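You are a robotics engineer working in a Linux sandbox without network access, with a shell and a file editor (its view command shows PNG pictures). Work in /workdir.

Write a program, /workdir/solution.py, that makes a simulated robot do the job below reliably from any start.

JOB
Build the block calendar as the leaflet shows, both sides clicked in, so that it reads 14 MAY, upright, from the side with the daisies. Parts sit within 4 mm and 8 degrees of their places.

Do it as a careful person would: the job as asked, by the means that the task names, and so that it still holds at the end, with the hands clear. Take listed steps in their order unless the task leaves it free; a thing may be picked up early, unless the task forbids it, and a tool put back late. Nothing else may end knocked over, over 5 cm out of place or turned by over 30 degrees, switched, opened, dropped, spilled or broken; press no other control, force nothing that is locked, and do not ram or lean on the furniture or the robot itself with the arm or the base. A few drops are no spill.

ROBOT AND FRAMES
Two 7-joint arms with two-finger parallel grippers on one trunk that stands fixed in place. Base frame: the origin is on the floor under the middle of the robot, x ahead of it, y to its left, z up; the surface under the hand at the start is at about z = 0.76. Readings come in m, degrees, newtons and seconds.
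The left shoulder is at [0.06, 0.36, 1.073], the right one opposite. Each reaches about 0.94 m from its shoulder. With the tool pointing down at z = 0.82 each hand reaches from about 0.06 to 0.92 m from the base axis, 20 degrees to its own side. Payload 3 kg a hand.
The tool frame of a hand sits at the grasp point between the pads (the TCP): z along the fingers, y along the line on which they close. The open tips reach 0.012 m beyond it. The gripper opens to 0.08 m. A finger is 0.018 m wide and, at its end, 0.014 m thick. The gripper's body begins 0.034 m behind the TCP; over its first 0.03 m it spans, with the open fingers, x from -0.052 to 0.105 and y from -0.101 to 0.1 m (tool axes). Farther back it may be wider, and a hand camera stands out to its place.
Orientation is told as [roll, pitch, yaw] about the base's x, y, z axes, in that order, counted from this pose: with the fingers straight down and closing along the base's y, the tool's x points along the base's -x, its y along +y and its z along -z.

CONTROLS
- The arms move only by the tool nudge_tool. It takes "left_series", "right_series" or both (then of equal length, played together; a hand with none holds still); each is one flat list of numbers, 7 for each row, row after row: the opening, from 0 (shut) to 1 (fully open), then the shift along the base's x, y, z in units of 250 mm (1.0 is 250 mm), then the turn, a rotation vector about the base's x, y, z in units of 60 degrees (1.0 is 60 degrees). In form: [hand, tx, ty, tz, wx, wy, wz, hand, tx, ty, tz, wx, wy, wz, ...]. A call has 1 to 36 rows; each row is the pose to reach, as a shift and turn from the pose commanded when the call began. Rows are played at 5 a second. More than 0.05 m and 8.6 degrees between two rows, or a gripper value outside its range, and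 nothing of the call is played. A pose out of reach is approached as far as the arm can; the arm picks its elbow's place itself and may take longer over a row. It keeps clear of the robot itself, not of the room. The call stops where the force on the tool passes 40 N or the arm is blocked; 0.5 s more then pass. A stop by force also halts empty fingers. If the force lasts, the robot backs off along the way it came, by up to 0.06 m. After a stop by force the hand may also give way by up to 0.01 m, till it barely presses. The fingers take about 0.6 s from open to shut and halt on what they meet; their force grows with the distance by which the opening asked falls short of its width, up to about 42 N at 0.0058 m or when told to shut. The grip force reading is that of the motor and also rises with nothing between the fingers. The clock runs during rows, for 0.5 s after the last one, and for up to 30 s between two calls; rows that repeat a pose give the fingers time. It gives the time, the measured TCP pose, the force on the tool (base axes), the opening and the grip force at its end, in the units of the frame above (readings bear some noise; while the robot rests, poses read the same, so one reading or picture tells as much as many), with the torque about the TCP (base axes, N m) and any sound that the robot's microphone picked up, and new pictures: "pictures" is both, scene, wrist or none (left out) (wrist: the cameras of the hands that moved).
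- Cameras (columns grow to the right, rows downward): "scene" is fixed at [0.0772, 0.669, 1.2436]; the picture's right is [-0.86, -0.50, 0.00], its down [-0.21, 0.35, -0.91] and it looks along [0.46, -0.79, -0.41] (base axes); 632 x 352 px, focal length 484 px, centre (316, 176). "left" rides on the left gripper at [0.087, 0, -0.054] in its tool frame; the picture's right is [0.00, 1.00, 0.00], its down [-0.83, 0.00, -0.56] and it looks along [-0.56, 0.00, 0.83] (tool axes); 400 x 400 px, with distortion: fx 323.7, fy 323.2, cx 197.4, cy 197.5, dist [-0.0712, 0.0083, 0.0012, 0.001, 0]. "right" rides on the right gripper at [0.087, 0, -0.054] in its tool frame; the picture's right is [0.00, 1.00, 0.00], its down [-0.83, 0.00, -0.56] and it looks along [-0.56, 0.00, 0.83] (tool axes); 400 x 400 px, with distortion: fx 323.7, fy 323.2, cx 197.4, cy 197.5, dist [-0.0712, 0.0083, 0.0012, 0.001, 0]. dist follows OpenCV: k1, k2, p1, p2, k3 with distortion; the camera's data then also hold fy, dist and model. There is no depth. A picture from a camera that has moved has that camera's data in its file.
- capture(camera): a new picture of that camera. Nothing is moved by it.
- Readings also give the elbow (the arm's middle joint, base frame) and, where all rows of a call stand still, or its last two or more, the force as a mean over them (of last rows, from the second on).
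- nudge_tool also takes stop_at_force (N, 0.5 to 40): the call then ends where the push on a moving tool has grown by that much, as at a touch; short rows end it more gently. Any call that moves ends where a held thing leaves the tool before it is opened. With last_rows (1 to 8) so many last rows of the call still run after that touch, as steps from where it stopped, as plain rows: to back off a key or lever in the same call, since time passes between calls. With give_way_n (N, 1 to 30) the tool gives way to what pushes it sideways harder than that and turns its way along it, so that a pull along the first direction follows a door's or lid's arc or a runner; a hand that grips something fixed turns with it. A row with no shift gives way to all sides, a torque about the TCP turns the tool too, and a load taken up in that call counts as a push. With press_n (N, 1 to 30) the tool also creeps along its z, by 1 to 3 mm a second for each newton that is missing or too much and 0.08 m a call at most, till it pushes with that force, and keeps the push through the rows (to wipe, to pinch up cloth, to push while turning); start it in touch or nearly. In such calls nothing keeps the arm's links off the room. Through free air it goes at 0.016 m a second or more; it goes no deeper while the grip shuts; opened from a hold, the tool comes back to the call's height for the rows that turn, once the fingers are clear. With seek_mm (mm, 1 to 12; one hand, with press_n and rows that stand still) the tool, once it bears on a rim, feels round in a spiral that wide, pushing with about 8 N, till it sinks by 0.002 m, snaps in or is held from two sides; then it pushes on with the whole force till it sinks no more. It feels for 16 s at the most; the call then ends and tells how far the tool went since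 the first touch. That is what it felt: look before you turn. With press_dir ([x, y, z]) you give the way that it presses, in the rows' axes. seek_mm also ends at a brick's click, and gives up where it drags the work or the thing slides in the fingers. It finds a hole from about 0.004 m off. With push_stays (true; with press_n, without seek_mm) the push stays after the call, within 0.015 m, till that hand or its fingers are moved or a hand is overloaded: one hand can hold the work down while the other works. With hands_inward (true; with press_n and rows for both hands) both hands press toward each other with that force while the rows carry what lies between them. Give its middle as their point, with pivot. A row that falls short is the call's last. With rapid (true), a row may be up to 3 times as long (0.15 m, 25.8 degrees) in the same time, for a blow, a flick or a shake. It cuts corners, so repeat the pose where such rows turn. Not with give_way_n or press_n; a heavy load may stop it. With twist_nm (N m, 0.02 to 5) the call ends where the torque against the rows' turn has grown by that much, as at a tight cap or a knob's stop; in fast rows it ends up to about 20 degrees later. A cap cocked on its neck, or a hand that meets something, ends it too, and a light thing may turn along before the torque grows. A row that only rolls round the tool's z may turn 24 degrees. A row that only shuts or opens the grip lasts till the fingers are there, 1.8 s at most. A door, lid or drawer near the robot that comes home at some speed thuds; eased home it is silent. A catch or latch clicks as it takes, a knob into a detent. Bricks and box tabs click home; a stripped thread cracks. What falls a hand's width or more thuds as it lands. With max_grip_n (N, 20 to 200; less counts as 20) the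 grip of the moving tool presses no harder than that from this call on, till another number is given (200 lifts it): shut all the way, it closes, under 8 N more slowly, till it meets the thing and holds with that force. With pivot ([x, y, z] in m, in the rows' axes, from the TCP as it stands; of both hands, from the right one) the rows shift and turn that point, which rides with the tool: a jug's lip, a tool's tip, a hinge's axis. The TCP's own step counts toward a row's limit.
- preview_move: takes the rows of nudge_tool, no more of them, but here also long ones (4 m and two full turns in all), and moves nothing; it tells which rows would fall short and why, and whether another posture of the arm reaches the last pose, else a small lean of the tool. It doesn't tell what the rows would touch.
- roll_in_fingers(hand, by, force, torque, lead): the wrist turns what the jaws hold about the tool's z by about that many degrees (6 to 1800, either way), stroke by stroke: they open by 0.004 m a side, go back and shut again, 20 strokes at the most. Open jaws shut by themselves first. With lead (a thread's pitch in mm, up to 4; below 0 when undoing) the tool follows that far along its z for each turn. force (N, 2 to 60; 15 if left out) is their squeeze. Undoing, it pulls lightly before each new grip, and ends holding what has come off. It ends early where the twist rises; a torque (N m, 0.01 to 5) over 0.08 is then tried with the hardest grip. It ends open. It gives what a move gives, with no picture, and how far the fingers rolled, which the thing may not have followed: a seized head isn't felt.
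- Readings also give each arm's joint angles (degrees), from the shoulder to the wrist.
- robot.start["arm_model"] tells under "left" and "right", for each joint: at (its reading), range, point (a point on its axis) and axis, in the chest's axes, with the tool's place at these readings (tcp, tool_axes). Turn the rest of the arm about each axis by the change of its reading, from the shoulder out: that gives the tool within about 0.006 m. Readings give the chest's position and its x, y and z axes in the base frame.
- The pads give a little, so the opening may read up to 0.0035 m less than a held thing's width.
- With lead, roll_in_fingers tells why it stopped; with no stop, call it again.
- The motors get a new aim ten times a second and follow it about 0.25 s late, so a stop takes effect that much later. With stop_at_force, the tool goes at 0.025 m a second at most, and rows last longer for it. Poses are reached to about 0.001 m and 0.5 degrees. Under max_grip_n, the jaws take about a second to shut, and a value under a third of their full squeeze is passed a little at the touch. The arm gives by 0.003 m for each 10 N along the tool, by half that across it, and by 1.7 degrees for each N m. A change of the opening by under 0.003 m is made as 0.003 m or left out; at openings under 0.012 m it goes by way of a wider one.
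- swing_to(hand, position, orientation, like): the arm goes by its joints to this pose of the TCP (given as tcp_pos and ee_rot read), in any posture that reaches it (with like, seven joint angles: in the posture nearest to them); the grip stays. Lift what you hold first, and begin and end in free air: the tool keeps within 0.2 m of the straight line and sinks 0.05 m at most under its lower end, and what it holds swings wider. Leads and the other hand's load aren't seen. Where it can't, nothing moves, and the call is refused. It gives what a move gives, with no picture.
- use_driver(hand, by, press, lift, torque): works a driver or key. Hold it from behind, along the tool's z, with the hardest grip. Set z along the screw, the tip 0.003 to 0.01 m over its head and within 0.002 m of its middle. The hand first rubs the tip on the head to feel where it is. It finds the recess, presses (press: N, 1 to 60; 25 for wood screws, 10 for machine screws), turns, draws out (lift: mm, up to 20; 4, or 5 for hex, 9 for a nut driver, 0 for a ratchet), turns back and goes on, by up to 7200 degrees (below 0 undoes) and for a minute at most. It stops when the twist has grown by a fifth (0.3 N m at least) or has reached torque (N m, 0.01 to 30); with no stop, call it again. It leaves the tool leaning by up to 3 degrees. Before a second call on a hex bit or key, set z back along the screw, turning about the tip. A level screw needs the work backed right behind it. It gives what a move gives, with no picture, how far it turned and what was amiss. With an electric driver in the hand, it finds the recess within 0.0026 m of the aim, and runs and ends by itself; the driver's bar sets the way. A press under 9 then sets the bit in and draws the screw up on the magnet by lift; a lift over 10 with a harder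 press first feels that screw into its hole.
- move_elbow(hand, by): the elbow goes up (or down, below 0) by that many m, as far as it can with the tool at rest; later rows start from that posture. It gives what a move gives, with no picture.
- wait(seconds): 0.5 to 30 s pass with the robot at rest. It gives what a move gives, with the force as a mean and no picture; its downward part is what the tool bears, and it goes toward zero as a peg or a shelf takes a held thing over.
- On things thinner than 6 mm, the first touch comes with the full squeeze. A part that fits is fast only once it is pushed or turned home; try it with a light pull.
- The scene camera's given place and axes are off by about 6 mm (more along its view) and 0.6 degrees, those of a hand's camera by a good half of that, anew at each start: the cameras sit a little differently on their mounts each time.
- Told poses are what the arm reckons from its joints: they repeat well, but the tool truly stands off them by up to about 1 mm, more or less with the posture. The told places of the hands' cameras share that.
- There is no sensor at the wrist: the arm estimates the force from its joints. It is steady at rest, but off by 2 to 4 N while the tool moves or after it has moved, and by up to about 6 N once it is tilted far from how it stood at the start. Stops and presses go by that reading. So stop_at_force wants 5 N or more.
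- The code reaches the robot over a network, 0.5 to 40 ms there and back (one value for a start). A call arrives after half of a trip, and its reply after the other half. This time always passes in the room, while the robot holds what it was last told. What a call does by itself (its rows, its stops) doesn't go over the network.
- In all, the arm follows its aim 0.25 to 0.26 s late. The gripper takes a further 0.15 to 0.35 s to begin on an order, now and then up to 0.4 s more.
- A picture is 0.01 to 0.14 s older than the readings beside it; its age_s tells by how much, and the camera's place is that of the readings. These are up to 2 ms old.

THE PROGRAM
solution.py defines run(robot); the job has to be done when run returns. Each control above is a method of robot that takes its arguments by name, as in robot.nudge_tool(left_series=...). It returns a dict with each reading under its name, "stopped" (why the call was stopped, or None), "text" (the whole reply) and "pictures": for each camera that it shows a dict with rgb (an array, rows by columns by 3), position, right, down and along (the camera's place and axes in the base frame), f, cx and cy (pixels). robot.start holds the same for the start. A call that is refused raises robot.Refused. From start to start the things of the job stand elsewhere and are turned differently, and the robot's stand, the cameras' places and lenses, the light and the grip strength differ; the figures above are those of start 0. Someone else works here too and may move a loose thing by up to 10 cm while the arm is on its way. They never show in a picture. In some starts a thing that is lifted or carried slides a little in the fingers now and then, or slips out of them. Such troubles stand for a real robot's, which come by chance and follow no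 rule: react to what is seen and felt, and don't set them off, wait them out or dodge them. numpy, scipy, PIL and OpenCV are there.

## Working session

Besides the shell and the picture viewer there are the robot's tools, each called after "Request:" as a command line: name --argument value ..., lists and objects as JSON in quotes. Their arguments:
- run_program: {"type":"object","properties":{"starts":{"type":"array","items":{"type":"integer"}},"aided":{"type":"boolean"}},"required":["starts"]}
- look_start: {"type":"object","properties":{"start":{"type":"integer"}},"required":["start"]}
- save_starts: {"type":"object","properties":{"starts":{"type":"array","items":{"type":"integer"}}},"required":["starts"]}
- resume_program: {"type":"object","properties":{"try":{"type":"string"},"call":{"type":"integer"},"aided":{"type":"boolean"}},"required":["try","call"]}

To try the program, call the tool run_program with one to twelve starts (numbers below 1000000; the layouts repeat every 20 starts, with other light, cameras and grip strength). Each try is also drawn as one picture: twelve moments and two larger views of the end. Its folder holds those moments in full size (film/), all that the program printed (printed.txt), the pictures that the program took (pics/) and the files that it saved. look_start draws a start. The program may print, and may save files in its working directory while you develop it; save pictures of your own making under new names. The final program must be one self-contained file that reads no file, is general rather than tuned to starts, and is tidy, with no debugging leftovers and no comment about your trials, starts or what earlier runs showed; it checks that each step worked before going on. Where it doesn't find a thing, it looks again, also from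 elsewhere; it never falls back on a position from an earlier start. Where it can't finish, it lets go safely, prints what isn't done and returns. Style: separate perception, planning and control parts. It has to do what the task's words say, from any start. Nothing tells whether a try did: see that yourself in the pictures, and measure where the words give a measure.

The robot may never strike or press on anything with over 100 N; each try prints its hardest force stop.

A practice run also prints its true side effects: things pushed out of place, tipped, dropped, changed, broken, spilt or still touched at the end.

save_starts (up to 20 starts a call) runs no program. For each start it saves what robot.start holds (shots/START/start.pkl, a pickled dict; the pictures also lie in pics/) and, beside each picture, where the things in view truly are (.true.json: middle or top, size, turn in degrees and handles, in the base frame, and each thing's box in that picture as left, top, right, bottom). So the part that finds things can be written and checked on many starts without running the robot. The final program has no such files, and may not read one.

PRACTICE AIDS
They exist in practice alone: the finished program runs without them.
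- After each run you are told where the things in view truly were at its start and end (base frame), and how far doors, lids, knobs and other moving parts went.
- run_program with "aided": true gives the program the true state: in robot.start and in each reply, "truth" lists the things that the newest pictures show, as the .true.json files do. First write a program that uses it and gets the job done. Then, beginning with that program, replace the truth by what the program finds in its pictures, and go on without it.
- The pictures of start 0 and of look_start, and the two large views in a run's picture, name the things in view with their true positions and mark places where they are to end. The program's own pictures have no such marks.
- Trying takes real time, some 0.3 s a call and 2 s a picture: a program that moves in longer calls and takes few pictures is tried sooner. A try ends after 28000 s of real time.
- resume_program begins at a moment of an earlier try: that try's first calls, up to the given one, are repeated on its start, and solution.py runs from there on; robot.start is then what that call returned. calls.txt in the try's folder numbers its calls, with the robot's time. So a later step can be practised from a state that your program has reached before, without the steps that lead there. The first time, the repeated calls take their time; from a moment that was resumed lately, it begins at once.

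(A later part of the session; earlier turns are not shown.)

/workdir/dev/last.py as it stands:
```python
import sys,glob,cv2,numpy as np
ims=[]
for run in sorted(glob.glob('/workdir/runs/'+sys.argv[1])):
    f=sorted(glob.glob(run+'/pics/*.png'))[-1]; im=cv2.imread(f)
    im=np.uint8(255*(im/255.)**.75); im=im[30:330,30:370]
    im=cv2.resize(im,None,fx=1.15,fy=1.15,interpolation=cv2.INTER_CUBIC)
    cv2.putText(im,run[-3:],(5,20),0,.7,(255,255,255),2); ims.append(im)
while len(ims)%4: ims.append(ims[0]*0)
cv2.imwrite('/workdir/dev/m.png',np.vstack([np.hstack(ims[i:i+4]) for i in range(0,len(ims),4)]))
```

View /workdir/dev/m.png

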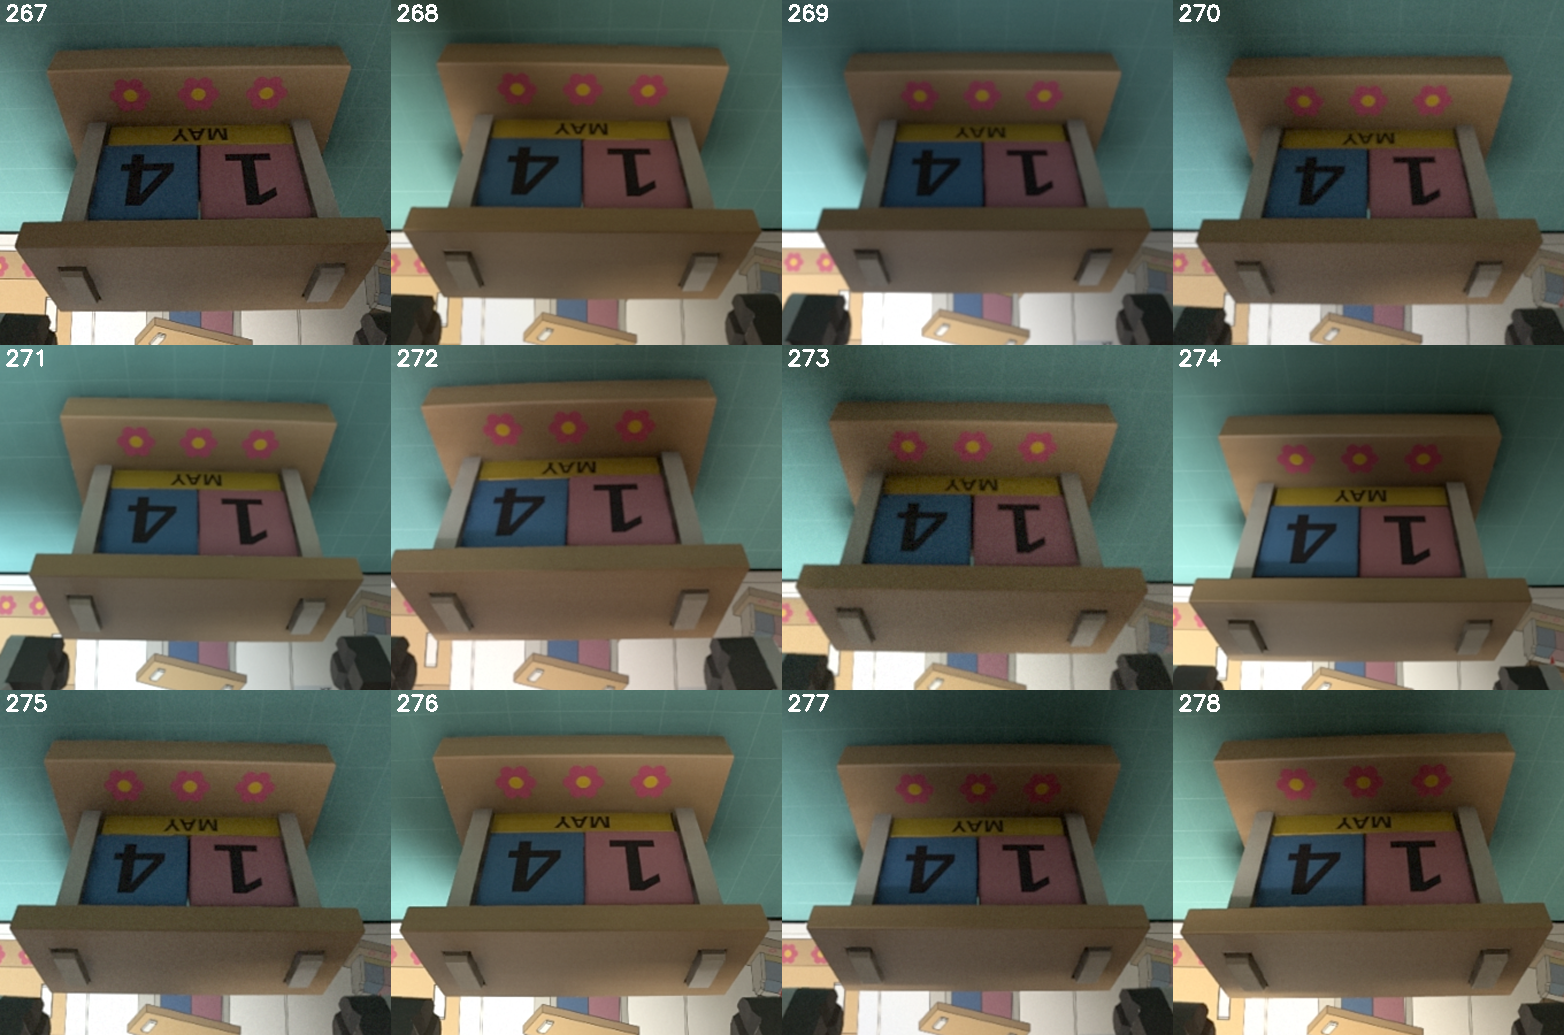

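```bash
cd /workdir && sed -n 1,545p solution.py
```

```text
"""Builds the block calendar so that it reads 14 MAY from the side with the daisies.

Geometry    poses, the parts' shapes and their places in the calendar
Perception  finds the parts by colour and fits their edges in the hand cameras' pictures
Planning    chooses hands, grasps, viewpoints and paths that are in reach and clear
Control     moves the arms, grips and presses
Job         the leaflet's steps in order, each one checked before the next

Lengths are in metres and angles in degrees. A pose is a 4 x 4 matrix in the base frame.
"""
import collections
import contextlib
import copy
import functools
import itertools

import cv2
import numpy as np
from scipy.spatial import KDTree
from scipy.spatial.transform import Rotation

MM = 0.001
EX, EY, EZ = np.eye(3)


# ======================================================================================
# Geometry
# ======================================================================================

def pose(position=(0, 0, 0), rotation=None):
    result = np.eye(4)
    result[:3, 3] = position
    if rotation is not None:
        result[:3, :3] = rotation
    return result


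def turn(axis, degrees):
    """The rotation matrix for an angle about a unit axis."""
    return cv2.Rodrigues(np.asarray(axis, float) * np.radians(degrees))[0]


def inverse(frame):
    back = frame[:3, :3].T
    return pose(-back @ frame[:3, 3], back)


def apply(frame, points):
    return np.asarray(points) @ frame[:3, :3].T + frame[:3, 3]


def shifted(frame, shift):
    return pose(frame[:3, 3] + shift, frame[:3, :3])


def about_face(frame):
    """The frame, given half a turn about the vertical."""
    return pose(frame[:3, 3], turn(EZ, 180) @ frame[:3, :3])


def twisted(frame, twist):
    """The frame shifted by twist[:3] and turned about its origin by twist[3:] (radians)."""
    return pose(frame[:3, 3] + twist[:3], cv2.Rodrigues(np.array(twist[3:]))[0] @ frame[:3, :3])


def twist_between(start, end):
    spin = Rotation.from_matrix(end[:3, :3] @ start[:3, :3].T).as_rotvec()
    return np.concatenate([end[:3, 3] - start[:3, 3], spin])


def distance_and_angle(start, end):
    twist = twist_between(start, end)
    return np.linalg.norm(twist[:3]), np.degrees(np.linalg.norm(twist[3:]))


def least_turned(options, frame):
    return min(options, key=lambda option: distance_and_angle(option, frame)[1])


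def heading(vector):
    return np.degrees(np.arctan2(vector[1], vector[0]))


def levelled(rotation):
    """The rotation, tilted by the least that sets one of its axes upright."""
    axis = np.argmax(np.abs(rotation[2]))
    up = rotation[:, axis] * np.sign(rotation[2, axis])
    return Rotation.align_vectors([EZ], [up])[0].as_matrix() @ rotation


def unit(vector):
    return vector / np.linalg.norm(vector)


def prism_edges(outline, axis, low, high):
    """The edges of an outline that is drawn out from low to high along an axis."""
    ends = [np.insert(np.array(outline, float), axis, level, axis=1) for level in (low, high)]
    rims = [(end[i - 1], end[i]) for end in ends for i in range(len(outline))]
    return rims + list(zip(*ends))


def block_edges(block):
    x0, x1, y0, y1, z0, z1 = block
    return prism_edges([(x0, y0), (x1, y0), (x1, y1), (x0, y1)], 2, z0, z1)


def right_angle_turns():
    """The 24 rotations that bring a cube onto itself."""
    return np.round(Rotation.create_group("O").as_matrix())


class Boxes:
    """A set of oriented boxes."""

    FAR = 0.03
    BATCH = 128

    def __init__(self, centres, axes, halves):
        self.centres, self.axes, self.halves = centres, axes, halves

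    @classmethod
    def between(cls, spans):
        """Boxes along the axes from their spans (x0, x1, y0, y1, z0, z1) in millimetres."""
        spans = np.array(spans, float).reshape(-1, 3, 2) * MM
        axes = np.tile(np.eye(3), (len(spans), 1, 1))
        return cls(spans.mean(2), axes, np.abs(spans[..., 1] - spans[..., 0]) / 2)

    @classmethod
    def union(cls, sets):
        sets = [cls.between([])] + list(sets)
        return cls(*(np.concatenate([getattr(boxes, field) for boxes in sets])
                     for field in ("centres", "axes", "halves")))

    def moved(self, frame):
        return Boxes(apply(frame, self.centres), frame[:3, :3] @ self.axes, self.halves)

    def grown(self, margin):
        return Boxes(self.centres, self.axes, self.halves + margin)

    def _local(self, points):
        """Each point in the axes of each box."""
        along = points @ self.axes.transpose(1, 0, 2).reshape(3, -1)
        return (along.reshape(len(points), *self.centres.shape)
                - np.einsum("ki,kij->kj", self.centres, self.axes))

    def distances(self, points):
        """The distance of each point from each box."""
        return np.linalg.norm(np.maximum(np.abs(self._local(points)) - self.halves, 0), axis=2)

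    def hide(self, points, eye):
        """Tells for each point whether a box lies between it and the eye."""
        if not len(points) or not len(self.centres):
            return np.zeros(len(points), bool)
        start = self._local(points)
        way = self._local(eye[None]) - start
        way[np.abs(way) < 1e-9] = 1e-9
        halves = self.halves - 0.05 * MM
        first, second = (-halves - start) / way, (halves - start) / way
        enter, leave = np.minimum(first, second).max(2), np.maximum(first, second).min(2)
        return ((enter < leave) & (leave > 0) & (enter < 1)).any(1)

    def clearance(self, frames, others):
        """The gap to the other boxes (FAR at most, below 0 in overlap) at each of the frames."""
        frames = np.asarray(frames).reshape(-1, 4, 4)
        if len(frames) > self.BATCH:
            return np.concatenate([self.clearance(frames[at:at + self.BATCH], others)
                                   for at in range(0, len(frames), self.BATCH)])
        gaps = np.full(len(frames), self.FAR)
        if not len(frames) or not len(self.centres) or not len(others.centres):
            return gaps
        centres = self.centres @ frames[:, :3, :3].transpose(0, 2, 1) + frames[:, None, :3, 3]
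        apart = others.distances(centres.reshape(-1, 3)).reshape(*centres.shape[:2], -1)
        radii = np.linalg.norm(self.halves, axis=1)[:, None]
        at, own, other = np.nonzero(apart - radii < self.FAR / 2)
        back = (frames[at, :3, :3] @ self.axes[own]).transpose(0, 2, 1)
        relative = back @ others.axes[other]
        offset = back @ (others.centres[other] - centres[at, own])[..., None]
        theirs = relative.transpose(0, 2, 1)
        crossed = np.cross(np.eye(3)[None, :, None], theirs[:, None]).reshape(-1, 9, 3)
        lines = np.concatenate([np.broadcast_to(np.eye(3), theirs.shape), theirs, crossed], 1)
        lengths = np.linalg.norm(lines, axis=2)
        split = (np.abs(lines @ offset) - np.abs(lines) @ self.halves[own][..., None]
                 - np.abs(lines @ relative) @ others.halves[other][..., None])[..., 0]
        split = np.where(lengths > 0.02, split / np.maximum(lengths, 0.02), -1.0)
        np.minimum.at(gaps, at, split.max(1))
        return gaps


class Shape:
    """A rigid shape, given in millimetres.

    blocks: boxes that make up its outside; the first one is where it is gripped
    edges: what a camera can see of it (the blocks' edges if left out)
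    solids: boxes that make it up with its slots left open
    rounding: the radius of a plain block's edges
    """

    def __init__(self, blocks, edges=None, solids=None, rounding=0.0):
        if edges is None:
            edges = [edge for block in blocks for edge in block_edges(block)]
        self.blocks = Boxes.between(blocks)
        self.solids = Boxes.between(solids or blocks)
        self.edges, self.rounding = np.array(edges, float) * MM, rounding * MM
        self.half = self.blocks.halves[0]
        self.corners = self._lattice((-1, 1), self.blocks.halves)
        self.skin = self._lattice((-1, -0.5, 0, 0.5, 1), np.minimum(self.blocks.halves - 2 * MM,
                                                                    0.89 * self.blocks.halves))
        self.radius = np.linalg.norm(self.corners, axis=1).max()
        self.symmetries = [pose(rotation=rotation) for rotation in right_angle_turns()
                           if self._maps_onto_itself(rotation)]

    def _lattice(self, steps, halves):
        signs = np.array([sign for sign in itertools.product(steps, repeat=3)
                          if np.abs(sign).max() == 1])
        return (self.blocks.centres[:, None] + signs * halves[:, None]).reshape(-1, 3)

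    def _maps_onto_itself(self, rotation):
        gaps = np.linalg.norm((self.corners @ rotation.T)[:, None] - self.corners, axis=2)
        return gaps.min(1).max() < 0.1 * MM

    def edge_insets(self, eye):
        """For each edge, from where it would be if it were sharp to where the eye sees it."""
        middles, ways = self.edges.mean(1), self.edges[:, 1] - self.edges[:, 0]
        outward = np.sign(middles) * (ways == 0)
        rim = np.cross(ways, eye - middles)
        rim *= (np.sign((rim * outward).sum(1)) / np.linalg.norm(rim, axis=1))[:, None]
        outline = (rim * outward >= 0).all(1)[:, None]
        return self.rounding * (np.where(outline, rim, outward / np.sqrt(2)) - outward)

    def depth(self, rotation):
        """How far the shape reaches below its origin when it is turned so."""
        return -(self.corners @ rotation[2]).min()

    @property
    def stance(self):
        """A rotation in which the shape lies flat."""
        return turn(EY, 90) if self.half[0] < self.half[2] else np.eye(3)

    @property
    def period(self):
        """After how many degrees about the vertical the lying shape looks the same."""
        ups = [self.stance @ same[:3, :3] @ self.stance[2] for same in self.symmetries]
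        return 360 // sum(up[2] > 0.5 for up in ups)

    def resting(self, rotation, x, y, floor):
        return pose((x, y, floor + self.depth(rotation)), rotation)


def slotted_shape(blocks, slots, edges=None):
    """A shape whose first block has two slots, given as spans, side by side along x."""
    x0, x1, y0, y1, z0, z1 = blocks[0]
    left, right = slots
    solids = [(x0, x1, y0, left[2], z0, z1), (x0, x1, left[3], y1, z0, z1),
              (x0, left[0], y0, y1, z0, z1), (left[1], right[0], y0, y1, z0, z1),
              (right[1], x1, y0, y1, z0, z1)] + blocks[1:]
    return Shape(blocks, edges, solids)


def roof_shape():
    slab = (-58, 58, -25, 25, -5, 5)
    slots = [(x - 4.6, x + 4.6, -12.6, 12.6, -5, 5) for x in (-SIDE_X, SIDE_X)]
    edges = [edge for block in [slab] + slots for edge in block_edges(block)]
    return slotted_shape([slab], slots, edges)


def plinth_shape():
    """The plinth with the rail at its back. Its lowest edges lie in shade."""
    rail = (-37.5, 37.5, 27.5, 33.8, 0, 12)
    slots = [(x - 4.4, x + 4.4, -4.35, 20.35, -10.5, 0) for x in (-SIDE_X, SIDE_X)]
    edges = block_edges((-58, 58, -38, 38, -15, 0)) + block_edges(rail)[4:]
    edges += [edge for slot in slots for edge in block_edges(slot)[4:8]]
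    return slotted_shape([(-58, 58, -38, 38, -16, 0), rail], slots, edges)


def side_shape():
    """A side with its short tab below and its long, bevelled tab above."""
    half = [(12, -37.5), (12, -27.5), (21, -27.5), (21, 27.5), (12, 27.5), (12, 39.3), (10.8, 40.5)]
    outline = half + [(-y, z) for y, z in reversed(half)]
    return Shape([(-4.1, 4.1, -21, 21, -27.5, 27.5), (-4.1, 4.1, -12, 12, -37.5, 40.5)],
                 prism_edges(outline, 0, -4.1, 4.1))


class Part:
    """A thing with a shape and a colour.

    place: where it belongs, in millimetres from the middle of the plinth's top
    marks: what is printed on its faces as (glyph, outward normal, the glyph's up)
    Seen from the daisies, a part in its place has x to the right, y to the back and z up.
    """

    def __init__(self, name, shape, colour, place=(0, 0, 0), marks=()):
        self.name, self.shape, self.colour, self.marks = name, shape, colour, marks
        self.place = pose(np.array(place) * MM)

    def variants(self, frame):
        """All poses that serve as well as this one."""
        return [frame] if self.marks else [frame @ same for same in self.shape.symmetries]

    def nearest_variant(self, frame, other):
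        return least_turned(self.variants(frame), other)


def cube_marks(front, right, back, left, top):
    return [(front, -EY, EZ), (right, EX, EZ), (back, EY, EZ), (left, -EX, EZ), (top, EZ, EY)]


SIDE_X = 42.9
SIDE, SLAB, BASE = side_shape(), roof_shape(), plinth_shape()
OTHER_END_UP = pose(3 * MM * EZ, turn(EX, 180))
BAR = Shape([(-38, 38, -6.25, 6.25, -6.25, 6.25)], rounding=0.4)
CUBE = Shape([(-19, 19, -19, 19, -19, 19)], rounding=0.9)

PLINTH = Part("plinth", BASE, "wood")
LEFT_SIDE = Part("left side", SIDE, "cream", (-SIDE_X, 8, 27.5))
RIGHT_SIDE = Part("right side", SIDE, "cream", (SIDE_X, 8, 27.5))
GREEN_BAR = Part("green bar", BAR, "green", (0, 20.9, 6.25))
ORANGE_BAR = Part("orange bar", BAR, "orange", (0, 8.3, 6.25))
YELLOW_BAR = Part("yellow bar", BAR, "yellow", (0, -4.3, 6.25),
                  [("MAY", -EY, EZ), ("JUNE", EZ, EY), ("JULY", EY, EZ)])
PINK_CUBE = Part("pink cube", CUBE, "pink", (-19.4, 8, 31.5), cube_marks(*"16720"))
BLUE_CUBE = Part("blue cube", CUBE, "blue", (19.4, 8, 31.5), cube_marks(*"40123"))
ROOF = Part("roof", SLAB, "wood", (0, 8, 60))
# A bar fits between the sides with under a millimetre to spare. So it is laid askew, with one
# end just behind their front edges and up against one side; a push swings the other end in.
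ENTRANCE, HALF_WAY_ACROSS = -13 * MM, 38.8 * MM
BAR_DOORSTEPS = [pose(np.array([0, -24, 6.25]) * MM, turn(EZ, angle)) for angle in (-15, 15)]
PUSH_LANE = Boxes.between([(-18, 18, -110, -38, -2, 60)])
LEVELS = np.array([0, 12.5, 55]) * MM
STEPS = [RIGHT_SIDE, LEFT_SIDE, GREEN_BAR, ORANGE_BAR, YELLOW_BAR, PINK_CUBE, BLUE_CUBE, ROOF]
ON_SHOW = STEPS[4:]

# The work board has its origin in the middle of its top, x to the right and y to the back.
# The rack that holds the sides is a part of it, and the leaflet leans behind its back edge.
TABLE_HEIGHT = 0.76
BOARD_SIZE = np.array([620, 260, 6]) * MM
BOARD = Shape([(-310, 310, -130, 130, -6, 0)])
RACK = slotted_shape([(-38, 38, -25, 25, -14, 0)],
                     [(x - 4.4, x + 4.4, -12.35, 12.35, -10.5, 0) for x in (-23, 23)])
RACK_ON_BOARD = pose(np.array([-200, 70, 14]) * MM)
RACK_SEATS = [pose(np.array([x, 0, 27.5]) * MM) for x in (23, -23)]
LEAFLET = Boxes.between([(-211, 211, 0, 60, 0, 298)]).moved(
    pose(np.array([0, 134, -6]) * MM, turn(EX, -26.8)))
GIFT_BOX = Part("gift box", Shape([(-65.5, 65.5, -65.5, 65.5, -97, -26),
                                   (-69.5, 69.5, -69.5, 69.5, -26, 0)]), "purple")
BOW = Boxes.between([(-50, 50, -50, 50, 0, 28)])

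# The hand in the tool's frame: palm, the block opposite the camera, camera, strut and wrist.
TOOL_DOWN = np.diag([-1.0, 1.0, -1.0])
FINGER_REACH = 12 * MM
FINGER_THICKNESS = 14 * MM
WIDEST_GAP = 80 * MM
HAND_BODY = Boxes.between([
    (-20, 20, -101, 101, -44, -34), (-22.5, 22.5, -102, 102, -55, -44),
    (-24.5, 24.5, -103, 103, -65, -55), (-27, 27, -103, 103, -76, -65),
    (-32, 32, -104, 104, -110, -76), (-52, -29, -16, 16, -80, -44.5),
    (78, 106, -15, 15, -64, -46), (76, 113, -15, 15, -85, -57), (30, 78, -6, 6, -102, -74),
    (-48, 48, -88, 88, -140, -106), (-55, 55, -55, 55, -290, -140)])


def finger_boxes(gap):
    """Both fingers at an opening; the tips' corners are rounded."""
    inner = gap / 2 / MM
    finger = [(6, 0, 14, 8, 12), (9, 0, 14, -7, 10), (10.5, 4, 20, -18, -7),
              (11, 10, 26, -34, -18)]
    return Boxes.between([(-half, half, side * (inner + y0), side * (inner + y1), z0, z1)
                          for side in (-1, 1) for half, y0, y1, z0, z1 in finger])


def hand_boxes(gap):
    return Boxes.union([HAND_BODY, finger_boxes(gap)])


def over(shape, frame, points):
    """Tells for each point whether it is over the shape's first block."""
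    return (np.abs(apply(inverse(frame), points)[..., :2]) < shape.half[:2]).all(-1)


class Scene:
    """What is known about the things on the table.

    read: the parts of which it is known which face or end is which
    leads: where a lost part seemed to be from afar, until a closer look bears that out
    """

    def __init__(self, board):
        self.board = board
        self.gift_box = None
        self.poses = {}
        self.built = []
        self.read = set()
        self.last_seen = {}
        self.leads = {}
        self.false_leads = collections.defaultdict(list)

    @property
    def floor(self):
        return self.board[2, 3]

    @property
    def rack(self):
        return self.board @ RACK_ON_BOARD

    def on_board(self, points):
        return over(BOARD, self.board, points)

    def over_plinth(self, points):
        return over(BASE, self.poses[PLINTH], points)

    def floors(self, part):
        """The levels on which the part can lie: each one's height and a test for points over it."""
        def beside_board(points):
            x, y = apply(inverse(self.board), points)[..., :2].T
            return (x > -0.6) & (x < 0.47) & (y > -0.13) & (y < 0.17) & ~self.on_board(points)

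        def over_rack(points):
            return over(RACK, self.rack, points)

        def over_bare_board(points):
            return self.on_board(points) & ~over_rack(points) & ~self.over_plinth(points)

        if part is PLINTH:
            return [(self.floor, self.on_board)]
        levels = self.poses[PLINTH][2, 3] + LEVELS[:2 + bool(self.built)]
        return ([(self.floor - BOARD_SIZE[2], beside_board), (self.floor, over_bare_board),
                 (self.rack[2, 3], over_rack)] + [(level, self.over_plinth) for level in levels]
                + [self.top_of(other) for other in STEPS
                   if other is not part and other in self.poses and other not in self.built])

    def top_of(self, part):
        """The height of the part's top and a test for points over it."""
        frame = self.poses[part]
        height = apply(frame, part.shape.corners)[:, 2].max()
        blocks = part.shape.blocks.moved(frame)
        return height, lambda points: blocks.distances(
            np.atleast_2d(points) * (1, 1, 0) + height * EZ).min(1) < 3 * MM

    def sockets(self, part):
        """The poses in which a side sits in a free slot, or the roof on the sides' tabs."""
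        if part.shape is not SIDE:
            return [self.place(ROOF)] if part is ROOF and LEFT_SIDE in self.built else []
        slots = [*self.rack @ np.array(RACK_SEATS), self.place(LEFT_SIDE), self.place(RIGHT_SIDE)]
        twin = self.poses.get(LEFT_SIDE if part is RIGHT_SIDE else RIGHT_SIDE)
        return [slot for slot in slots if twin is None or distance_and_angle(slot, twin)[0] > 0.02]

    def settled(self, part, frame):
        """The nearest pose in which the part rests level on what may be under it."""
        rotation, floors = levelled(frame[:3, :3]), self.floors(part)
        heights = [height for height, covers in floors if covers(frame[:3, 3])] or floors[0][:1]
        centres = [height + part.shape.depth(rotation) for height in heights]
        if part.shape is SIDE and abs(rotation[2, 2]) > 0.5:
            centres = [slot[2, 3] + 2 * MM * (rotation[2, 2] < 0) for slot in self.sockets(part)
                       if np.linalg.norm((slot - frame)[:2, 3]) < 8 * MM] or centres
        return pose((*frame[:2, 3], min(centres, key=lambda z: abs(z - frame[2, 3]))), rotation)

    def is_settled(self, part, frame):
        distance, angle = distance_and_angle(frame, self.settled(part, frame))
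        return distance < 1.5 * MM and angle < 2

    def between_sides(self, part, frame):
        """The pose, moved across by the little that keeps the part out of the two sides."""
        if part.shape in (BAR, CUBE) and LEFT_SIDE in self.built:
            x, y, z = apply(inverse(self.poses[PLINTH]) @ frame, part.shape.corners).T
            excess = max(x.max() - HALF_WAY_ACROSS, 0) + min(x.min() + HALF_WAY_ACROSS, 0)
            most = 14 * MM if y.min() > ENTRANCE else 4 * MM
            if abs(excess) < most and ENTRANCE < y.mean() < 30 * MM and z.max() < LEVELS[2]:
                return shifted(frame, -excess * self.poses[PLINTH][:3, 0])
        return frame

    def misplacement(self, part):
        """How far the part is off its place: a twist in the calendar's axes."""
        local = inverse(self.poses[PLINTH]) @ self.poses[part]
        return twist_between(part.nearest_variant(part.place, local), local)

    def place(self, part):
        return self.poses[PLINTH] @ part.place

    def set_downs(self, part):
        """The poses in which the part may be let go; a bar is pushed in from there."""
        return [variant for spot in (BAR_DOORSTEPS if part.shape is BAR else [part.place])
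                for variant in part.variants(self.poses[PLINTH] @ spot)]

    def note(self, part, frame):
        """Notes the part's pose. Which face is which stays known unless it has moved far."""
        if part in self.poses:
            frame = least_turned(frame @ part.shape.symmetries, self.poses[part])
            distance, angle = distance_and_angle(self.poses[part], frame)
            if distance > 15 * MM or angle > 20:
                self.read.discard(part)
        self.poses[part] = frame

    def drop(self, part, frame):
        """Notes that the part has fallen from there; it is first looked for right below."""
        self.poses[part] = self.settled(part, frame)
        self.read.discard(part)

    def forget(self, part):
        """Notes that the part isn't where it was thought to be."""
        if part in self.leads:
            self.false_leads[part].append(self.leads.pop(part))
        elif part in self.poses:
            self.last_seen[part] = self.poses[part]
        self.poses.pop(part, None)
        self.read.discard(part)

    def untried(self, part, points):
        """Tells for each point whether it is away from the leads that came to nothing."""
        tried = np.reshape(self.false_leads[part], (-1, 1, 3))
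        return (np.linalg.norm((points - tried)[..., :2], axis=2) > 0.025).all(0)

    def move_board(self, frame):
        """Notes the board's pose; the sides in its rack go along."""
        for part in (LEFT_SIDE, RIGHT_SIDE):
            self.poses[part] = frame @ inverse(self.board) @ self.poses[part]
        self.board = frame

    def move_plinth(self, frame):
        """Notes the plinth's pose; what is built on it goes along."""
        for part in self.built:
            self.poses[part] = frame @ inverse(self.poses[PLINTH]) @ self.poses[part]
        self.poses[PLINTH] = frame

    def things(self, without=(), field="blocks"):
        """The rack and the loose things."""
        return Boxes.union([getattr(RACK, field).moved(self.rack)]
                           + [getattr(part.shape, field).moved(frame)
                              for part, frame in self.poses.items() if part not in without])

    def surroundings(self):
        """The table, the board, the leaflet and room for whatever stands behind the board."""
        zones = [(-900, 900, -145, 900, -60, -6), (-900, -211, 160, 900, -6, 130),
                 (211, 900, 155 if self.gift_box is None else 280, 900, -6, 130)]
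        fixed = Boxes.union([BOARD.blocks, LEAFLET, Boxes.between(zones)]).moved(self.board)
        if self.gift_box is None:
            return fixed
        return Boxes.union([fixed, Boxes.union([GIFT_BOX.shape.blocks, BOW]).moved(self.gift_box)])

    def obstacles(self, without=()):
        return Boxes.union([self.surroundings(), self.things(without)])

    def calendar_before(self, part):
        """The room that the calendar will take up when the part's turn comes."""
        return Boxes.union(other.shape.blocks.moved(self.place(other))
                           for other in STEPS[:STEPS.index(part)])
```

```bash
cd /workdir && grep -n -i -E "truth|open\(|pickle|imwrite|imread|debug|trial|earlier run|start [0-9]|TODO|aided|np\.load|np\.save|sleep" solution.py; echo ---; grep -n "print(" solution.py; echo ---; grep -n "^import\|^from" solution.py; echo ---; grep -n "#" solution.py | grep -v "=====" | cut -c1-140
```

```text
730:        trials = np.stack(np.meshgrid(*grids), -1).reshape(-1, 3) @ directions
732:        index = (trials @ effect.T - self.offsets[0]) / self.STEP + 1.5
735:        return uncertainty @ trials[np.argmax(score - 0.004 * (trials ** 2).sum(1))]
897:        trials, moves = frames.copy(), random.normal(size=(2, len(frames), 3))
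898:        trials[:, :3, 3] += moves[0] * min(size, 0.7) * 15 * MM
900:        trials[:, :3, :3] = spins @ frames[:, :3, :3]
901:        lowest = floor - (trials[:, 2, :3] @ shape.corners.T).min(1)
902:        trials[:, 2, 3] = np.maximum(trials[:, 2, 3], lowest)
903:        new = np.mean([rough_merits(part, trials, picture) for picture in pictures], axis=0)
904:        frames[new > merits], merits = trials[new > merits], np.maximum(new, merits)
---
2490:                print(f"Trying again: {setback}.")
2510:            print(f"The {part.name} is in its place.")
2793:                print(f"Clearing the hands again: {setback}.")
2800:        print("The calendar is built and reads 14 MAY.")
2802:        print(f"Not finished, as {setback}. Not in place: "
---
11:import collections
12:import contextlib
13:import copy
14:import functools
15:import itertools
17:import cv2
18:import numpy as np
19:from scipy.spatial import KDTree
20:from scipy.spatial.transform import Rotation
---
27:# Geometry
323:# A bar fits between the sides with under a millimetre to spare. So it is laid askew, with one
324:# end just behind their front edges and up against one side; a push swings the other end in.
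332:# The work board has its origin in the middle of its top, x to the right and y to the back.
333:# The rack that holds the sides is a part of it, and the leaflet leans behind its back edge.
347:# The hand in the tool's frame: palm, the block opposite the camera, camera, strut and wrist.
547:# Perception
550:# Colours as (log red/green, log blue/green), with their spread along and across the hue.
558:# What a colour may pass for from afar, where it is thin or in glare, and how much that counts.
946:    # It is least certain along its view, by more than one fit can make up for.
1005:..+#####... ...+###.... ..+#####+.. ..######+.. .....####.. ...#####+.. .#########.
1006:..###+###.. ..#####.... .+##+++##+. .+##++###.. ....+####.. ..##+.+##.. .++++++###.
1007:.+##...##.. .+#++##.... .+##...##+. .##+...##+. ....#####.. .+##...+... .......##..
1008:.##+...##+. ....+##.... .......##+. .......##+. ...+#++##.. .##+....... ......+#+..
1009:.##+...##+. ....+##.... ......+##+. ......###.. ...#+.+##.. .##++##+... ......##...
1010:.##+...###. ....+##.... .....+###.. ....####... ..##..+##.. .########.. .....##+...
1011:.##+...###. ....+##.... ....+###... ....####+.. .+#+..+##.. .###...##+. ....+##....
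1012:.##+...##+. ....+##.... ...+##+.... .......##+. .##...###.. .##+...###. ....##+....
1013:.##+...##+. ....+##.... ..+##+..... .......###. +#########+ .##+...+##. ....##.....
1014:.+##...##.. ....+##.... .+##+...... .##+...###. +#########+ .+##...##+. ...+##.....
1015:..##++###.. ..+.+##+... .####+++++. .####+###+. ......+##.. ..###+###.. ...###.....
1016:..+#####... .#########. .#########. ..######+.. ......+##.. ...#####+.. ...###.....
1021:....+##...##+...##+..##..+#+.... ...+##+.#+...##.##+..#+.##++++.. .....###.##...+#.##....##..+#+..
1022:....+##+..##+..+###..+#+.##..... ....+#+.#+...##.###..#+.#+...... .....+##.##...##.##....+#++##...
1023:....+###.+##+..+#+#+..####+..... .....#+.#+...##.###+.#+.##...... ......##.##...##.##.....####....
1024:....+###+###+..##+##...###...... .....#+.#+...##.#++#+#+.#####+.. ......##.##...##.##......##+....
1025:....+#+###+#+.+##+##...##+...... .....#+.#+...#+.#+.###+.##...... ......##.##...##.##......##.....
1026:....+#+###+##.###+##+..##....... .+#++#+.##..+#+.#+..##+.##...... ...+++##.##+.+##.##+.....##.....
1027:....+#++##+##+##...##..##+...... .+####..+####+..#+..+#+.######.. ...####+.+#####+.####++..##.....
1035:    inks = [np.float32([[".+#".index(sign) for sign in row] for row in rows]) for rows in columns]
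1106:    # A bar's long edges fit anywhere along it, and its letters can pass for an end.
1311:# Planning
1821:# A stroke runs along the y of its start; the fingers' tips pass just above that line.
1992:# Control
2455:# Job
2645:        # A side that is held by its edges or from aside would slide in the fingers under a press.
```

Request:
run_program --starts '[279,280,281,282,283,284,285,286]'

```text
start 279: the program ran to its end; ended at 568 s after 290 calls; force stops 0; side effects: none; picture: runs/061_start279/film.png
truly, at the start (base frame, m): green month bar middle [0.638, -0.077, 0.772], turned -113.0 degrees; orange month bar middle [0.696, -0.249, 0.772], turned -83.0 degrees; yellow month bar middle [0.568, 0.11, 0.772], turned 10.0 degrees; pink date cube middle [0.543, 0.192, 0.785], turned -83.0 degrees; blue date cube middle [0.697, 0.335, 0.785], turned -55.0 degrees; calendar roof middle [0.57, 0.01, 0.771], turned -90.0 degrees; calendar side middle [0.715, 0.283, 0.809], turned -90.0 degrees; calendar side middle [0.715, 0.237, 0.809], turned -90.0 degrees; calendar plinth middle [0.677, 0.06, 0.78], turned -90.0 degrees; teal work board middle [0.645, 0.06, 0.77], turned -90.0 degrees; box lid middle [0.87, -0.31, 0.857], turned -90.0 degrees; gift box middle [0.87, -0.31, 0.808], turned -90.0 degrees; calendar leaflet middle [0.876, 0.059, 0.893], turned -90.0 degrees; blue card offcut middle [0.91, -0.17, 0.76], turned -28.0 degrees
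truly, at the end (base frame, m): yellow month bar middle [0.679, 0.059, 0.788], turned -90.0 degrees; pink date cube middle [0.691, 0.078, 0.813], turned -90.0 degrees; blue date cube middle [0.692, 0.039, 0.813], turned -90.0 degrees; calendar roof middle [0.691, 0.058, 0.842], turned -90.0 degrees; calendar side middle [0.691, 0.101, 0.811], turned -90.0 degrees; calendar side middle [0.691, 0.016, 0.811], turned -90.0 degrees
truly, parts that move: lemon print bag clip lever turns from 0 (shut) to 20 (open) degrees: -0 at the start, -0 to -0 on the way, -0 at the end; top right drawer cabinet drawer slides from 0 (shut) to 315 (open) mm: 0 at the start, 0 to 0 on the way, 0 at the end; embosser lever turns from -22 (shut) to 2 (open) degrees: -22 at the start, -22 to -22 on the way, -22 at the end; biscuit clip lever turns from 0 (shut) to 16 (open) degrees: -0 at the start, -0 to -0 on the way, -0 at the end; second right drawer cabinet drawer slides from 0 (shut) to 315 (open) mm: 0 at the start, 0 to 0 on the way, 0 at the end; grey floral bag clip lever turns from 0 (shut) to 20 (open) degrees: -0 at the start, -0 to -0 on the way, -0 at the end
The right side is in its place.
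The left side is in its place.
The green bar is in its place.
Trying again: the fingers didn't close on the orange bar.
The orange bar is in its place.
The yellow bar is in its place.
The pink cube is in its place.
The blue cube is in its place.
The roof is in its place.
The calendar is built and reads 14 MAY.

start 280: the program ran to its end; ended at 725 s after 365 calls; force stops 0; side effects: none; picture: runs/061_start280/film.png
truly, at the start (base frame, m): green month bar middle [0.471, -0.348, 0.772], turned -19.0 degrees; orange month bar middle [0.647, -0.184, 0.772], turned -85.0 degrees; yellow month bar middle [0.639, 0.007, 0.772], turned -84.0 degrees; pink date cube middle [0.485, 0.022, 0.785], turned 163.0 degrees; blue date cube middle [0.589, 0.283, 0.783], turned 50.0 degrees; calendar roof middle [0.462, -0.202, 0.771], turned 108.0 degrees; calendar side middle [0.615, 0.183, 0.809], turned -90.0 degrees; calendar side middle [0.615, 0.137, 0.809], turned -90.0 degrees; calendar plinth middle [0.577, -0.04, 0.78], turned -90.0 degrees; teal work board middle [0.545, -0.04, 0.77], turned -90.0 degrees; calendar leaflet middle [0.776, -0.041, 0.893], turned -90.0 degrees; box lid middle [0.77, -0.41, 0.857], turned -90.0 degrees; long marker cap middle [0.771, 0.282, 0.775], turned 83.0 degrees; blue card offcut middle [0.81, -0.27, 0.76], turned -28.0 degrees; lemon print bag clip lever middle [0.778, 0.382, 0.781], turned to -0.0 degrees (shut 0.0, open 20.0); gift box middle [0.77, -0.41, 0.808], turned -90.0 degrees
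truly, at the end (base frame, m): yellow month bar middle [0.578, -0.042, 0.788], turned -89.0 degrees; pink date cube middle [0.59, -0.023, 0.813], turned -89.0 degrees; blue date cube middle [0.59, -0.062, 0.813], turned -89.0 degrees; calendar roof middle [0.59, -0.043, 0.842], turned 91.0 degrees; calendar side middle [0.59, 0.0, 0.811], turned -90.0 degrees; calendar side middle [0.59, -0.085, 0.811], turned -89.0 degrees; box lid middle [0.77, -0.41, 0.857], turned -90.0 degrees; gift box middle [0.77, -0.41, 0.808], turned -90.0 degrees
truly, parts that move: lemon print bag clip lever turns from 0 (shut) to 20 (open) degrees: -0 at the start, -0 to -0 on the way, -0 at the end; top right drawer cabinet drawer slides from 0 (shut) to 315 (open) mm: 0 at the start, 0 to 0 on the way, 0 at the end; grey floral bag clip lever turns from 0 (shut) to 20 (open) degrees: -0 at the start, -0 to -0 on the way, -0 at the end; second right drawer cabinet drawer slides from 0 (shut) to 315 (open) mm: 0 at the start, 0 to 0 on the way, 0 at the end; biscuit clip lever turns from 0 (shut) to 16 (open) degrees: -0 at the start, -0 to -0 on the way, -0 at the end
The right side is in its place.
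The left side is in its place.
The green bar is in its place.
The orange bar is in its place.
The yellow bar is in its place.
The pink cube is in its place.
Trying again: the blue cube slipped out of the fingers.
Trying again: the blue cube slipped out of the fingers.
Trying again: the blue cube slipped out of the fingers.
The blue cube is in its place.
The roof is in its place.
The calendar is built and reads 14 MAY.

start 281: the program ran to its end; ended at 565 s after 275 calls; force stops 0; side effects: none; picture: runs/061_start281/film.png
truly, at the start (base frame, m): green month bar middle [0.644, -0.269, 0.772], turned 106.0 degrees; orange month bar middle [0.774, -0.223, 0.772], turned 69.0 degrees; yellow month bar middle [0.721, -0.116, 0.772], turned -140.0 degrees; pink date cube middle [0.7, 0.287, 0.785], turned -34.0 degrees; blue date cube middle [0.728, 0.118, 0.785], turned 49.0 degrees; calendar roof middle [0.625, 0.014, 0.771], turned -75.0 degrees; calendar side middle [0.765, 0.233, 0.809], turned -90.0 degrees; calendar side middle [0.765, 0.187, 0.809], turned -90.0 degrees; teal work board middle [0.695, 0.01, 0.77], turned -90.0 degrees; calendar plinth middle [0.727, 0.01, 0.78], turned -90.0 degrees; calendar leaflet middle [0.926, 0.009, 0.893], turned -90.0 degrees
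truly, at the end (base frame, m): yellow month bar middle [0.726, 0.01, 0.788], turned -89.0 degrees; pink date cube middle [0.738, 0.03, 0.813], turned -89.0 degrees; blue date cube middle [0.739, -0.008, 0.813], turned -89.0 degrees; calendar roof middle [0.737, 0.011, 0.842], turned -89.0 degrees; calendar side middle [0.737, 0.053, 0.811], turned -89.0 degrees; calendar side middle [0.738, -0.032, 0.811], turned -89.0 degrees
truly, parts that move: lemon print bag clip lever turns from 0 (shut) to 20 (open) degrees: -0 at the start, -0 to -0 on the way, -0 at the end; top right drawer cabinet drawer slides from 0 (shut) to 315 (open) mm: 0 at the start, 0 to 0 on the way, 0 at the end; embosser lever turns from -22 (shut) to 2 (open) degrees: -22 at the start, -22 to -22 on the way, -22 at the end; grey floral bag clip lever turns from 0 (shut) to 20 (open) degrees: -0 at the start, -0 to -0 on the way, -0 at the end; second right drawer cabinet drawer slides from 0 (shut) to 315 (open) mm: 0 at the start, 0 to 0 on the way, 0 at the end
The right side is in its place.
The left side is in its place.
The green bar is in its place.
The orange bar is in its place.
The yellow bar is in its place.
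The pink cube is in its place.
The blue cube is in its place.
The roof is in its place.
The calendar is built and reads 14 MAY.

start 282: the program ran to its end; ended at 596 s after 299 calls; force stops 0; side effects: none; picture: runs/061_start282/film.png
truly, at the start (base frame, m): green month bar middle [0.749, -0.284, 0.772], turned 83.0 degrees; orange month bar middle [0.573, -0.041, 0.772], turned -29.0 degrees; yellow month bar middle [0.572, -0.196, 0.772], turned 115.0 degrees; pink date cube middle [0.632, -0.149, 0.785], turned 95.0 degrees; blue date cube middle [0.596, 0.227, 0.785], turned -105.0 degrees; calendar roof middle [0.581, -0.336, 0.771], turned -2.0 degrees; calendar side middle [0.715, 0.183, 0.809], turned -90.0 degrees; calendar side middle [0.715, 0.137, 0.809], turned -90.0 degrees; calendar plinth middle [0.677, -0.04, 0.78], turned -90.0 degrees; box lid middle [0.87, -0.41, 0.857], turned -90.0 degrees; teal work board middle [0.645, -0.04, 0.77], turned -90.0 degrees; calendar leaflet middle [0.876, -0.041, 0.893], turned -90.0 degrees; gift box middle [0.87, -0.41, 0.808], turned -90.0 degrees; blue card offcut middle [0.91, -0.271, 0.76], turned -28.0 degrees
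truly, at the end (base frame, m): yellow month bar middle [0.677, -0.042, 0.788], turned -89.0 degrees; pink date cube middle [0.688, -0.022, 0.813], turned -89.0 degrees; blue date cube middle [0.689, -0.061, 0.813], turned -88.0 degrees; calendar roof middle [0.689, -0.041, 0.842], turned -89.0 degrees; calendar side middle [0.688, 0.001, 0.811], turned -89.0 degrees; calendar side middle [0.69, -0.084, 0.811], turned -88.0 degrees
truly, parts that move: lemon print bag clip lever turns from 0 (shut) to 20 (open) degrees: -0 at the start, -0 to -0 on the way, -0 at the end; top right drawer cabinet drawer slides from 0 (shut) to 315 (open) mm: 0 at the start, 0 to 0 on the way, 0 at the end; second right drawer cabinet drawer slides from 0 (shut) to 315 (open) mm: 0 at the start, 0 to 0 on the way, 0 at the end; grey floral bag clip lever turns from 0 (shut) to 20 (open) degrees: -0 at the start, -0 to -0 on the way, -0 at the end; embosser lever turns from -22 (shut) to 2 (open) degrees: -22 at the start, -22 to -22 on the way, -22 at the end; biscuit clip lever turns from 0 (shut) to 16 (open) degrees: -0 at the start, -0 to -0 on the way, -0 at the end
The right side is in its place.
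The left side is in its place.
The green bar is in its place.
The orange bar is in its place.
The yellow bar is in its place.
Trying again: the pink cube slipped out of the fingers.
The pink cube is in its place.
Trying again: the blue cube slipped out of the fingers.
The blue cube is in its place.
The roof is in its place.
The calendar is built and reads 14 MAY.

start 283: the program ran to its end; ended at 538 s after 271 calls; force stops 0; side effects: none; picture: runs/061_start283/film.png
truly, at the start (base frame, m): green month bar middle [0.73, -0.102, 0.772], turned 60.0 degrees; orange month bar middle [0.69, -0.005, 0.772], turned -53.0 degrees; yellow month bar middle [0.545, -0.083, 0.772], turned -56.0 degrees; pink date cube middle [0.657, 0.208, 0.785], turned 41.0 degrees; blue date cube middle [0.655, 0.392, 0.785], turned 167.0 degrees; calendar roof middle [0.57, 0.06, 0.771], turned -90.0 degrees; calendar side middle [0.715, 0.333, 0.809], turned -90.0 degrees; calendar side middle [0.715, 0.287, 0.809], turned -90.0 degrees; calendar plinth middle [0.677, 0.11, 0.78], turned -90.0 degrees; teal work board middle [0.645, 0.11, 0.77], turned -90.0 degrees; box lid middle [0.87, -0.26, 0.857], turned -90.0 degrees; gift box middle [0.87, -0.26, 0.808], turned -90.0 degrees; calendar leaflet middle [0.876, 0.109, 0.893], turned -90.0 degrees
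truly, at the end (base frame, m): yellow month bar middle [0.674, 0.107, 0.788], turned -88.0 degrees; pink date cube middle [0.686, 0.127, 0.813], turned -88.0 degrees; blue date cube middle [0.687, 0.088, 0.813], turned -88.0 degrees; calendar roof middle [0.686, 0.108, 0.842], turned -88.0 degrees; calendar side middle [0.685, 0.15, 0.811], turned -88.0 degrees; calendar side middle [0.687, 0.065, 0.811], turned -89.0 degrees
truly, parts that move: lemon print bag clip lever turns from 0 (shut) to 20 (open) degrees: -0 at the start, -0 to -0 on the way, -0 at the end; top right drawer cabinet drawer slides from 0 (shut) to 315 (open) mm: 0 at the start, 0 to 0 on the way, 0 at the end; second right drawer cabinet drawer slides from 0 (shut) to 315 (open) mm: 0 at the start, 0 to 0 on the way, 0 at the end; embosser lever turns from -22 (shut) to 2 (open) degrees: -22 at the start, -22 to -22 on the way, -22 at the end; biscuit clip lever turns from 0 (shut) to 16 (open) degrees: -0 at the start, -0 to -0 on the way, -0 at the end
The right side is in its place.
The left side is in its place.
The green bar is in its place.
The orange bar is in its place.
The yellow bar is in its place.
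The pink cube is in its place.
The blue cube is in its place.
The roof is in its place.
The calendar is built and reads 14 MAY.

start 284: the program ran to its end; ended at 571 s after 273 calls; force stops 0; side effects: none; picture: runs/061_start284/film.png
truly, at the start (base frame, m): green month bar middle [0.584, -0.325, 0.772], turned -84.0 degrees; orange month bar middle [0.587, -0.207, 0.772], turned -85.0 degrees; yellow month bar middle [0.728, -0.276, 0.772], turned 50.0 degrees; pink date cube middle [0.697, 0.14, 0.785], turned 149.0 degrees; blue date cube middle [0.604, 0.252, 0.785], turned -42.0 degrees; calendar roof middle [0.62, -0.09, 0.771], turned -90.0 degrees; calendar side middle [0.765, 0.183, 0.809], turned -90.0 degrees; calendar side middle [0.765, 0.137, 0.809], turned -90.0 degrees; box lid middle [0.92, -0.41, 0.857], turned -90.0 degrees; gift box middle [0.92, -0.41, 0.808], turned -90.0 degrees; calendar plinth middle [0.727, -0.04, 0.78], turned -90.0 degrees
truly, at the end (base frame, m): yellow month bar middle [0.727, -0.041, 0.788], turned -91.0 degrees; pink date cube middle [0.74, -0.022, 0.813], turned -91.0 degrees; blue date cube middle [0.739, -0.061, 0.813], turned -91.0 degrees; calendar roof middle [0.739, -0.042, 0.842], turned -90.0 degrees; calendar side middle [0.739, -0.085, 0.811], turned -91.0 degrees
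truly, parts that move: lemon print bag clip lever turns from 0 (shut) to 20 (open) degrees: -0 at the start, -0 to -0 on the way, -0 at the end; top right drawer cabinet drawer slides from 0 (shut) to 315 (open) mm: 0 at the start, 0 to 0 on the way, 0 at the end; embosser lever turns from -22 (shut) to 2 (open) degrees: -22 at the start, -22 to -22 on the way, -22 at the end; grey floral bag clip lever turns from 0 (shut) to 20 (open) degrees: -0 at the start, -0 to -0 on the way, -0 at the end; crystal pen top turns from 0 (shut) to 180 (open) degrees: -0 at the start, -0 to -0 on the way, -0 at the end; second right drawer cabinet drawer slides from 0 (shut) to 315 (open) mm: 0 at the start, 0 to 0 on the way, 0 at the end
The right side is in its place.
The left side is in its place.
The green bar is in its place.
The orange bar is in its place.
The yellow bar is in its place.
The pink cube is in its place.
The blue cube is in its place.
The roof is in its place.
The calendar is built and reads 14 MAY.

start 285: the program ran to its end; ended at 508 s after 265 calls; force stops 0; side effects: none; picture: runs/061_start285/film.png
truly, at the start (base frame, m): green month bar middle [0.683, -0.141, 0.772], turned 38.0 degrees; orange month bar middle [0.615, -0.052, 0.772], turned -32.0 degrees; yellow month bar middle [0.695, -0.055, 0.772], turned 60.0 degrees; pink date cube middle [0.647, 0.417, 0.785], turned -12.0 degrees; blue date cube middle [0.659, 0.284, 0.785], turned -15.0 degrees; calendar roof middle [0.59, 0.075, 0.771], turned -88.0 degrees; calendar side middle [0.765, 0.333, 0.809], turned -90.0 degrees; calendar side middle [0.765, 0.287, 0.809], turned -90.0 degrees; teal work board middle [0.695, 0.11, 0.77], turned -90.0 degrees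; calendar plinth middle [0.727, 0.11, 0.78], turned -90.0 degrees; box lid middle [0.92, -0.26, 0.857], turned -90.0 degrees; calendar leaflet middle [0.926, 0.109, 0.893], turned -90.0 degrees; long marker cap middle [0.921, 0.432, 0.775], turned 83.0 degrees
truly, at the end (base frame, m): yellow month bar middle [0.727, 0.11, 0.788], turned -89.0 degrees; pink date cube middle [0.739, 0.129, 0.813], turned -89.0 degrees; blue date cube middle [0.74, 0.09, 0.813], turned -89.0 degrees; calendar roof middle [0.74, 0.11, 0.842], turned -89.0 degrees; calendar side middle [0.739, 0.152, 0.811], turned -89.0 degrees; calendar side middle [0.74, 0.066, 0.811], turned -89.0 degrees
truly, parts that move: top right drawer cabinet drawer slides from 0 (shut) to 315 (open) mm: 0 at the start, 0 to 0 on the way, 0 at the end; embosser lever turns from -22 (shut) to 2 (open) degrees: -22 at the start, -22 to -22 on the way, -22 at the end; lemon print bag clip lever turns from 0 (shut) to 20 (open) degrees: -0 at the start, -0 to -0 on the way, -0 at the end; second right drawer cabinet drawer slides from 0 (shut) to 315 (open) mm: 0 at the start, 0 to 0 on the way, 0 at the end; biscuit clip lever turns from 0 (shut) to 16 (open) degrees: -0 at the start, -0 to -0 on the way, -0 at the end
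The right side is in its place.
The left side is in its place.
The green bar is in its place.
The orange bar is in its place.
The yellow bar is in its place.
The pink cube is in its place.
Trying again: the blue cube slipped out of the fingers.
The blue cube is in its place.
The roof is in its place.
The calendar is built and reads 14 MAY.

start 286: the program ran to its end; ended at 498 s after 258 calls; force stops 0; side effects: none; picture: runs/061_start286/film.png
truly, at the start (base frame, m): green month bar middle [0.546, -0.272, 0.772], turned 71.0 degrees; orange month bar middle [0.616, -0.282, 0.772], turned -40.0 degrees; yellow month bar middle [0.62, -0.18, 0.772], turned -40.0 degrees; pink date cube middle [0.48, -0.217, 0.785], turned 91.0 degrees; blue date cube middle [0.481, 0.231, 0.785], turned 0.0 degrees; calendar roof middle [0.519, -0.006, 0.771], turned -114.0 degrees; calendar side middle [0.665, 0.183, 0.809], turned -90.0 degrees; calendar side middle [0.665, 0.137, 0.809], turned -90.0 degrees; box lid middle [0.82, -0.41, 0.857], turned -90.0 degrees; long marker cap middle [0.821, 0.282, 0.775], turned 83.0 degrees; lemon print bag clip lever middle [0.827, 0.382, 0.781], turned to -0.0 degrees (shut 0.0, open 20.0); grey floral bag clip lever middle [0.82, 0.418, 0.781], turned to -0.0 degrees (shut 0.0, open 20.0); lemon print bag clip middle [0.83, 0.383, 0.775], turned -69.0 degrees; lilac crystal pen middle [0.855, 0.298, 0.774], turned 85.0 degrees; gift box middle [0.82, -0.41, 0.808], turned -90.0 degrees; grey floral bag clip middle [0.822, 0.42, 0.775], turned -55.0 degrees
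truly, at the end (base frame, m): green month bar middle [0.651, -0.044, 0.788], turned 91.0 degrees; orange month bar middle [0.639, -0.045, 0.788], turned -89.0 degrees; pink date cube middle [0.637, -0.025, 0.813], turned -88.0 degrees
truly, parts that move: lemon print bag clip lever turns from 0 (shut) to 20 (open) degrees: -0 at the start, -0 to -0 on the way, -0 at the end; grey floral bag clip lever turns from 0 (shut) to 20 (open) degrees: -0 at the start, -0 to -0 on the way, -0 at the end; label maker print key slides from 0 (shut) to 2 (open) mm: -0 at the start, -0 to -0 on the way, -0 at the end; top right drawer cabinet drawer slides from 0 (shut) to 315 (open) mm: 0 at the start, 0 to 0 on the way, 0 at the end; label maker delete key slides from 0 (shut) to 2 (open) mm: -0 at the start, -0 to -0 on the way, -0 at the end; correction tape supply reel turns from 0 (shut) to 360 (open) degrees: -0 at the start, -0 to -0 on the way, -0 at the end; embosser lever turns from -22 (shut) to 2 (open) degrees: -22 at the start, -22 to -22 on the way, -22 at the end
The right side is in its place.
The left side is in its place.
The green bar is in its place.
The orange bar is in its place.
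The yellow bar is in its place.
The pink cube is in its place.
The blue cube is in its place.
The roof is in its place.
The calendar is built and reads 14 MAY.
```

```bash
cd /workdir && python3 dev/last.py '061_*'; cmp solution.py runs/061_start286/solution.py && echo same
```

```text
same
```

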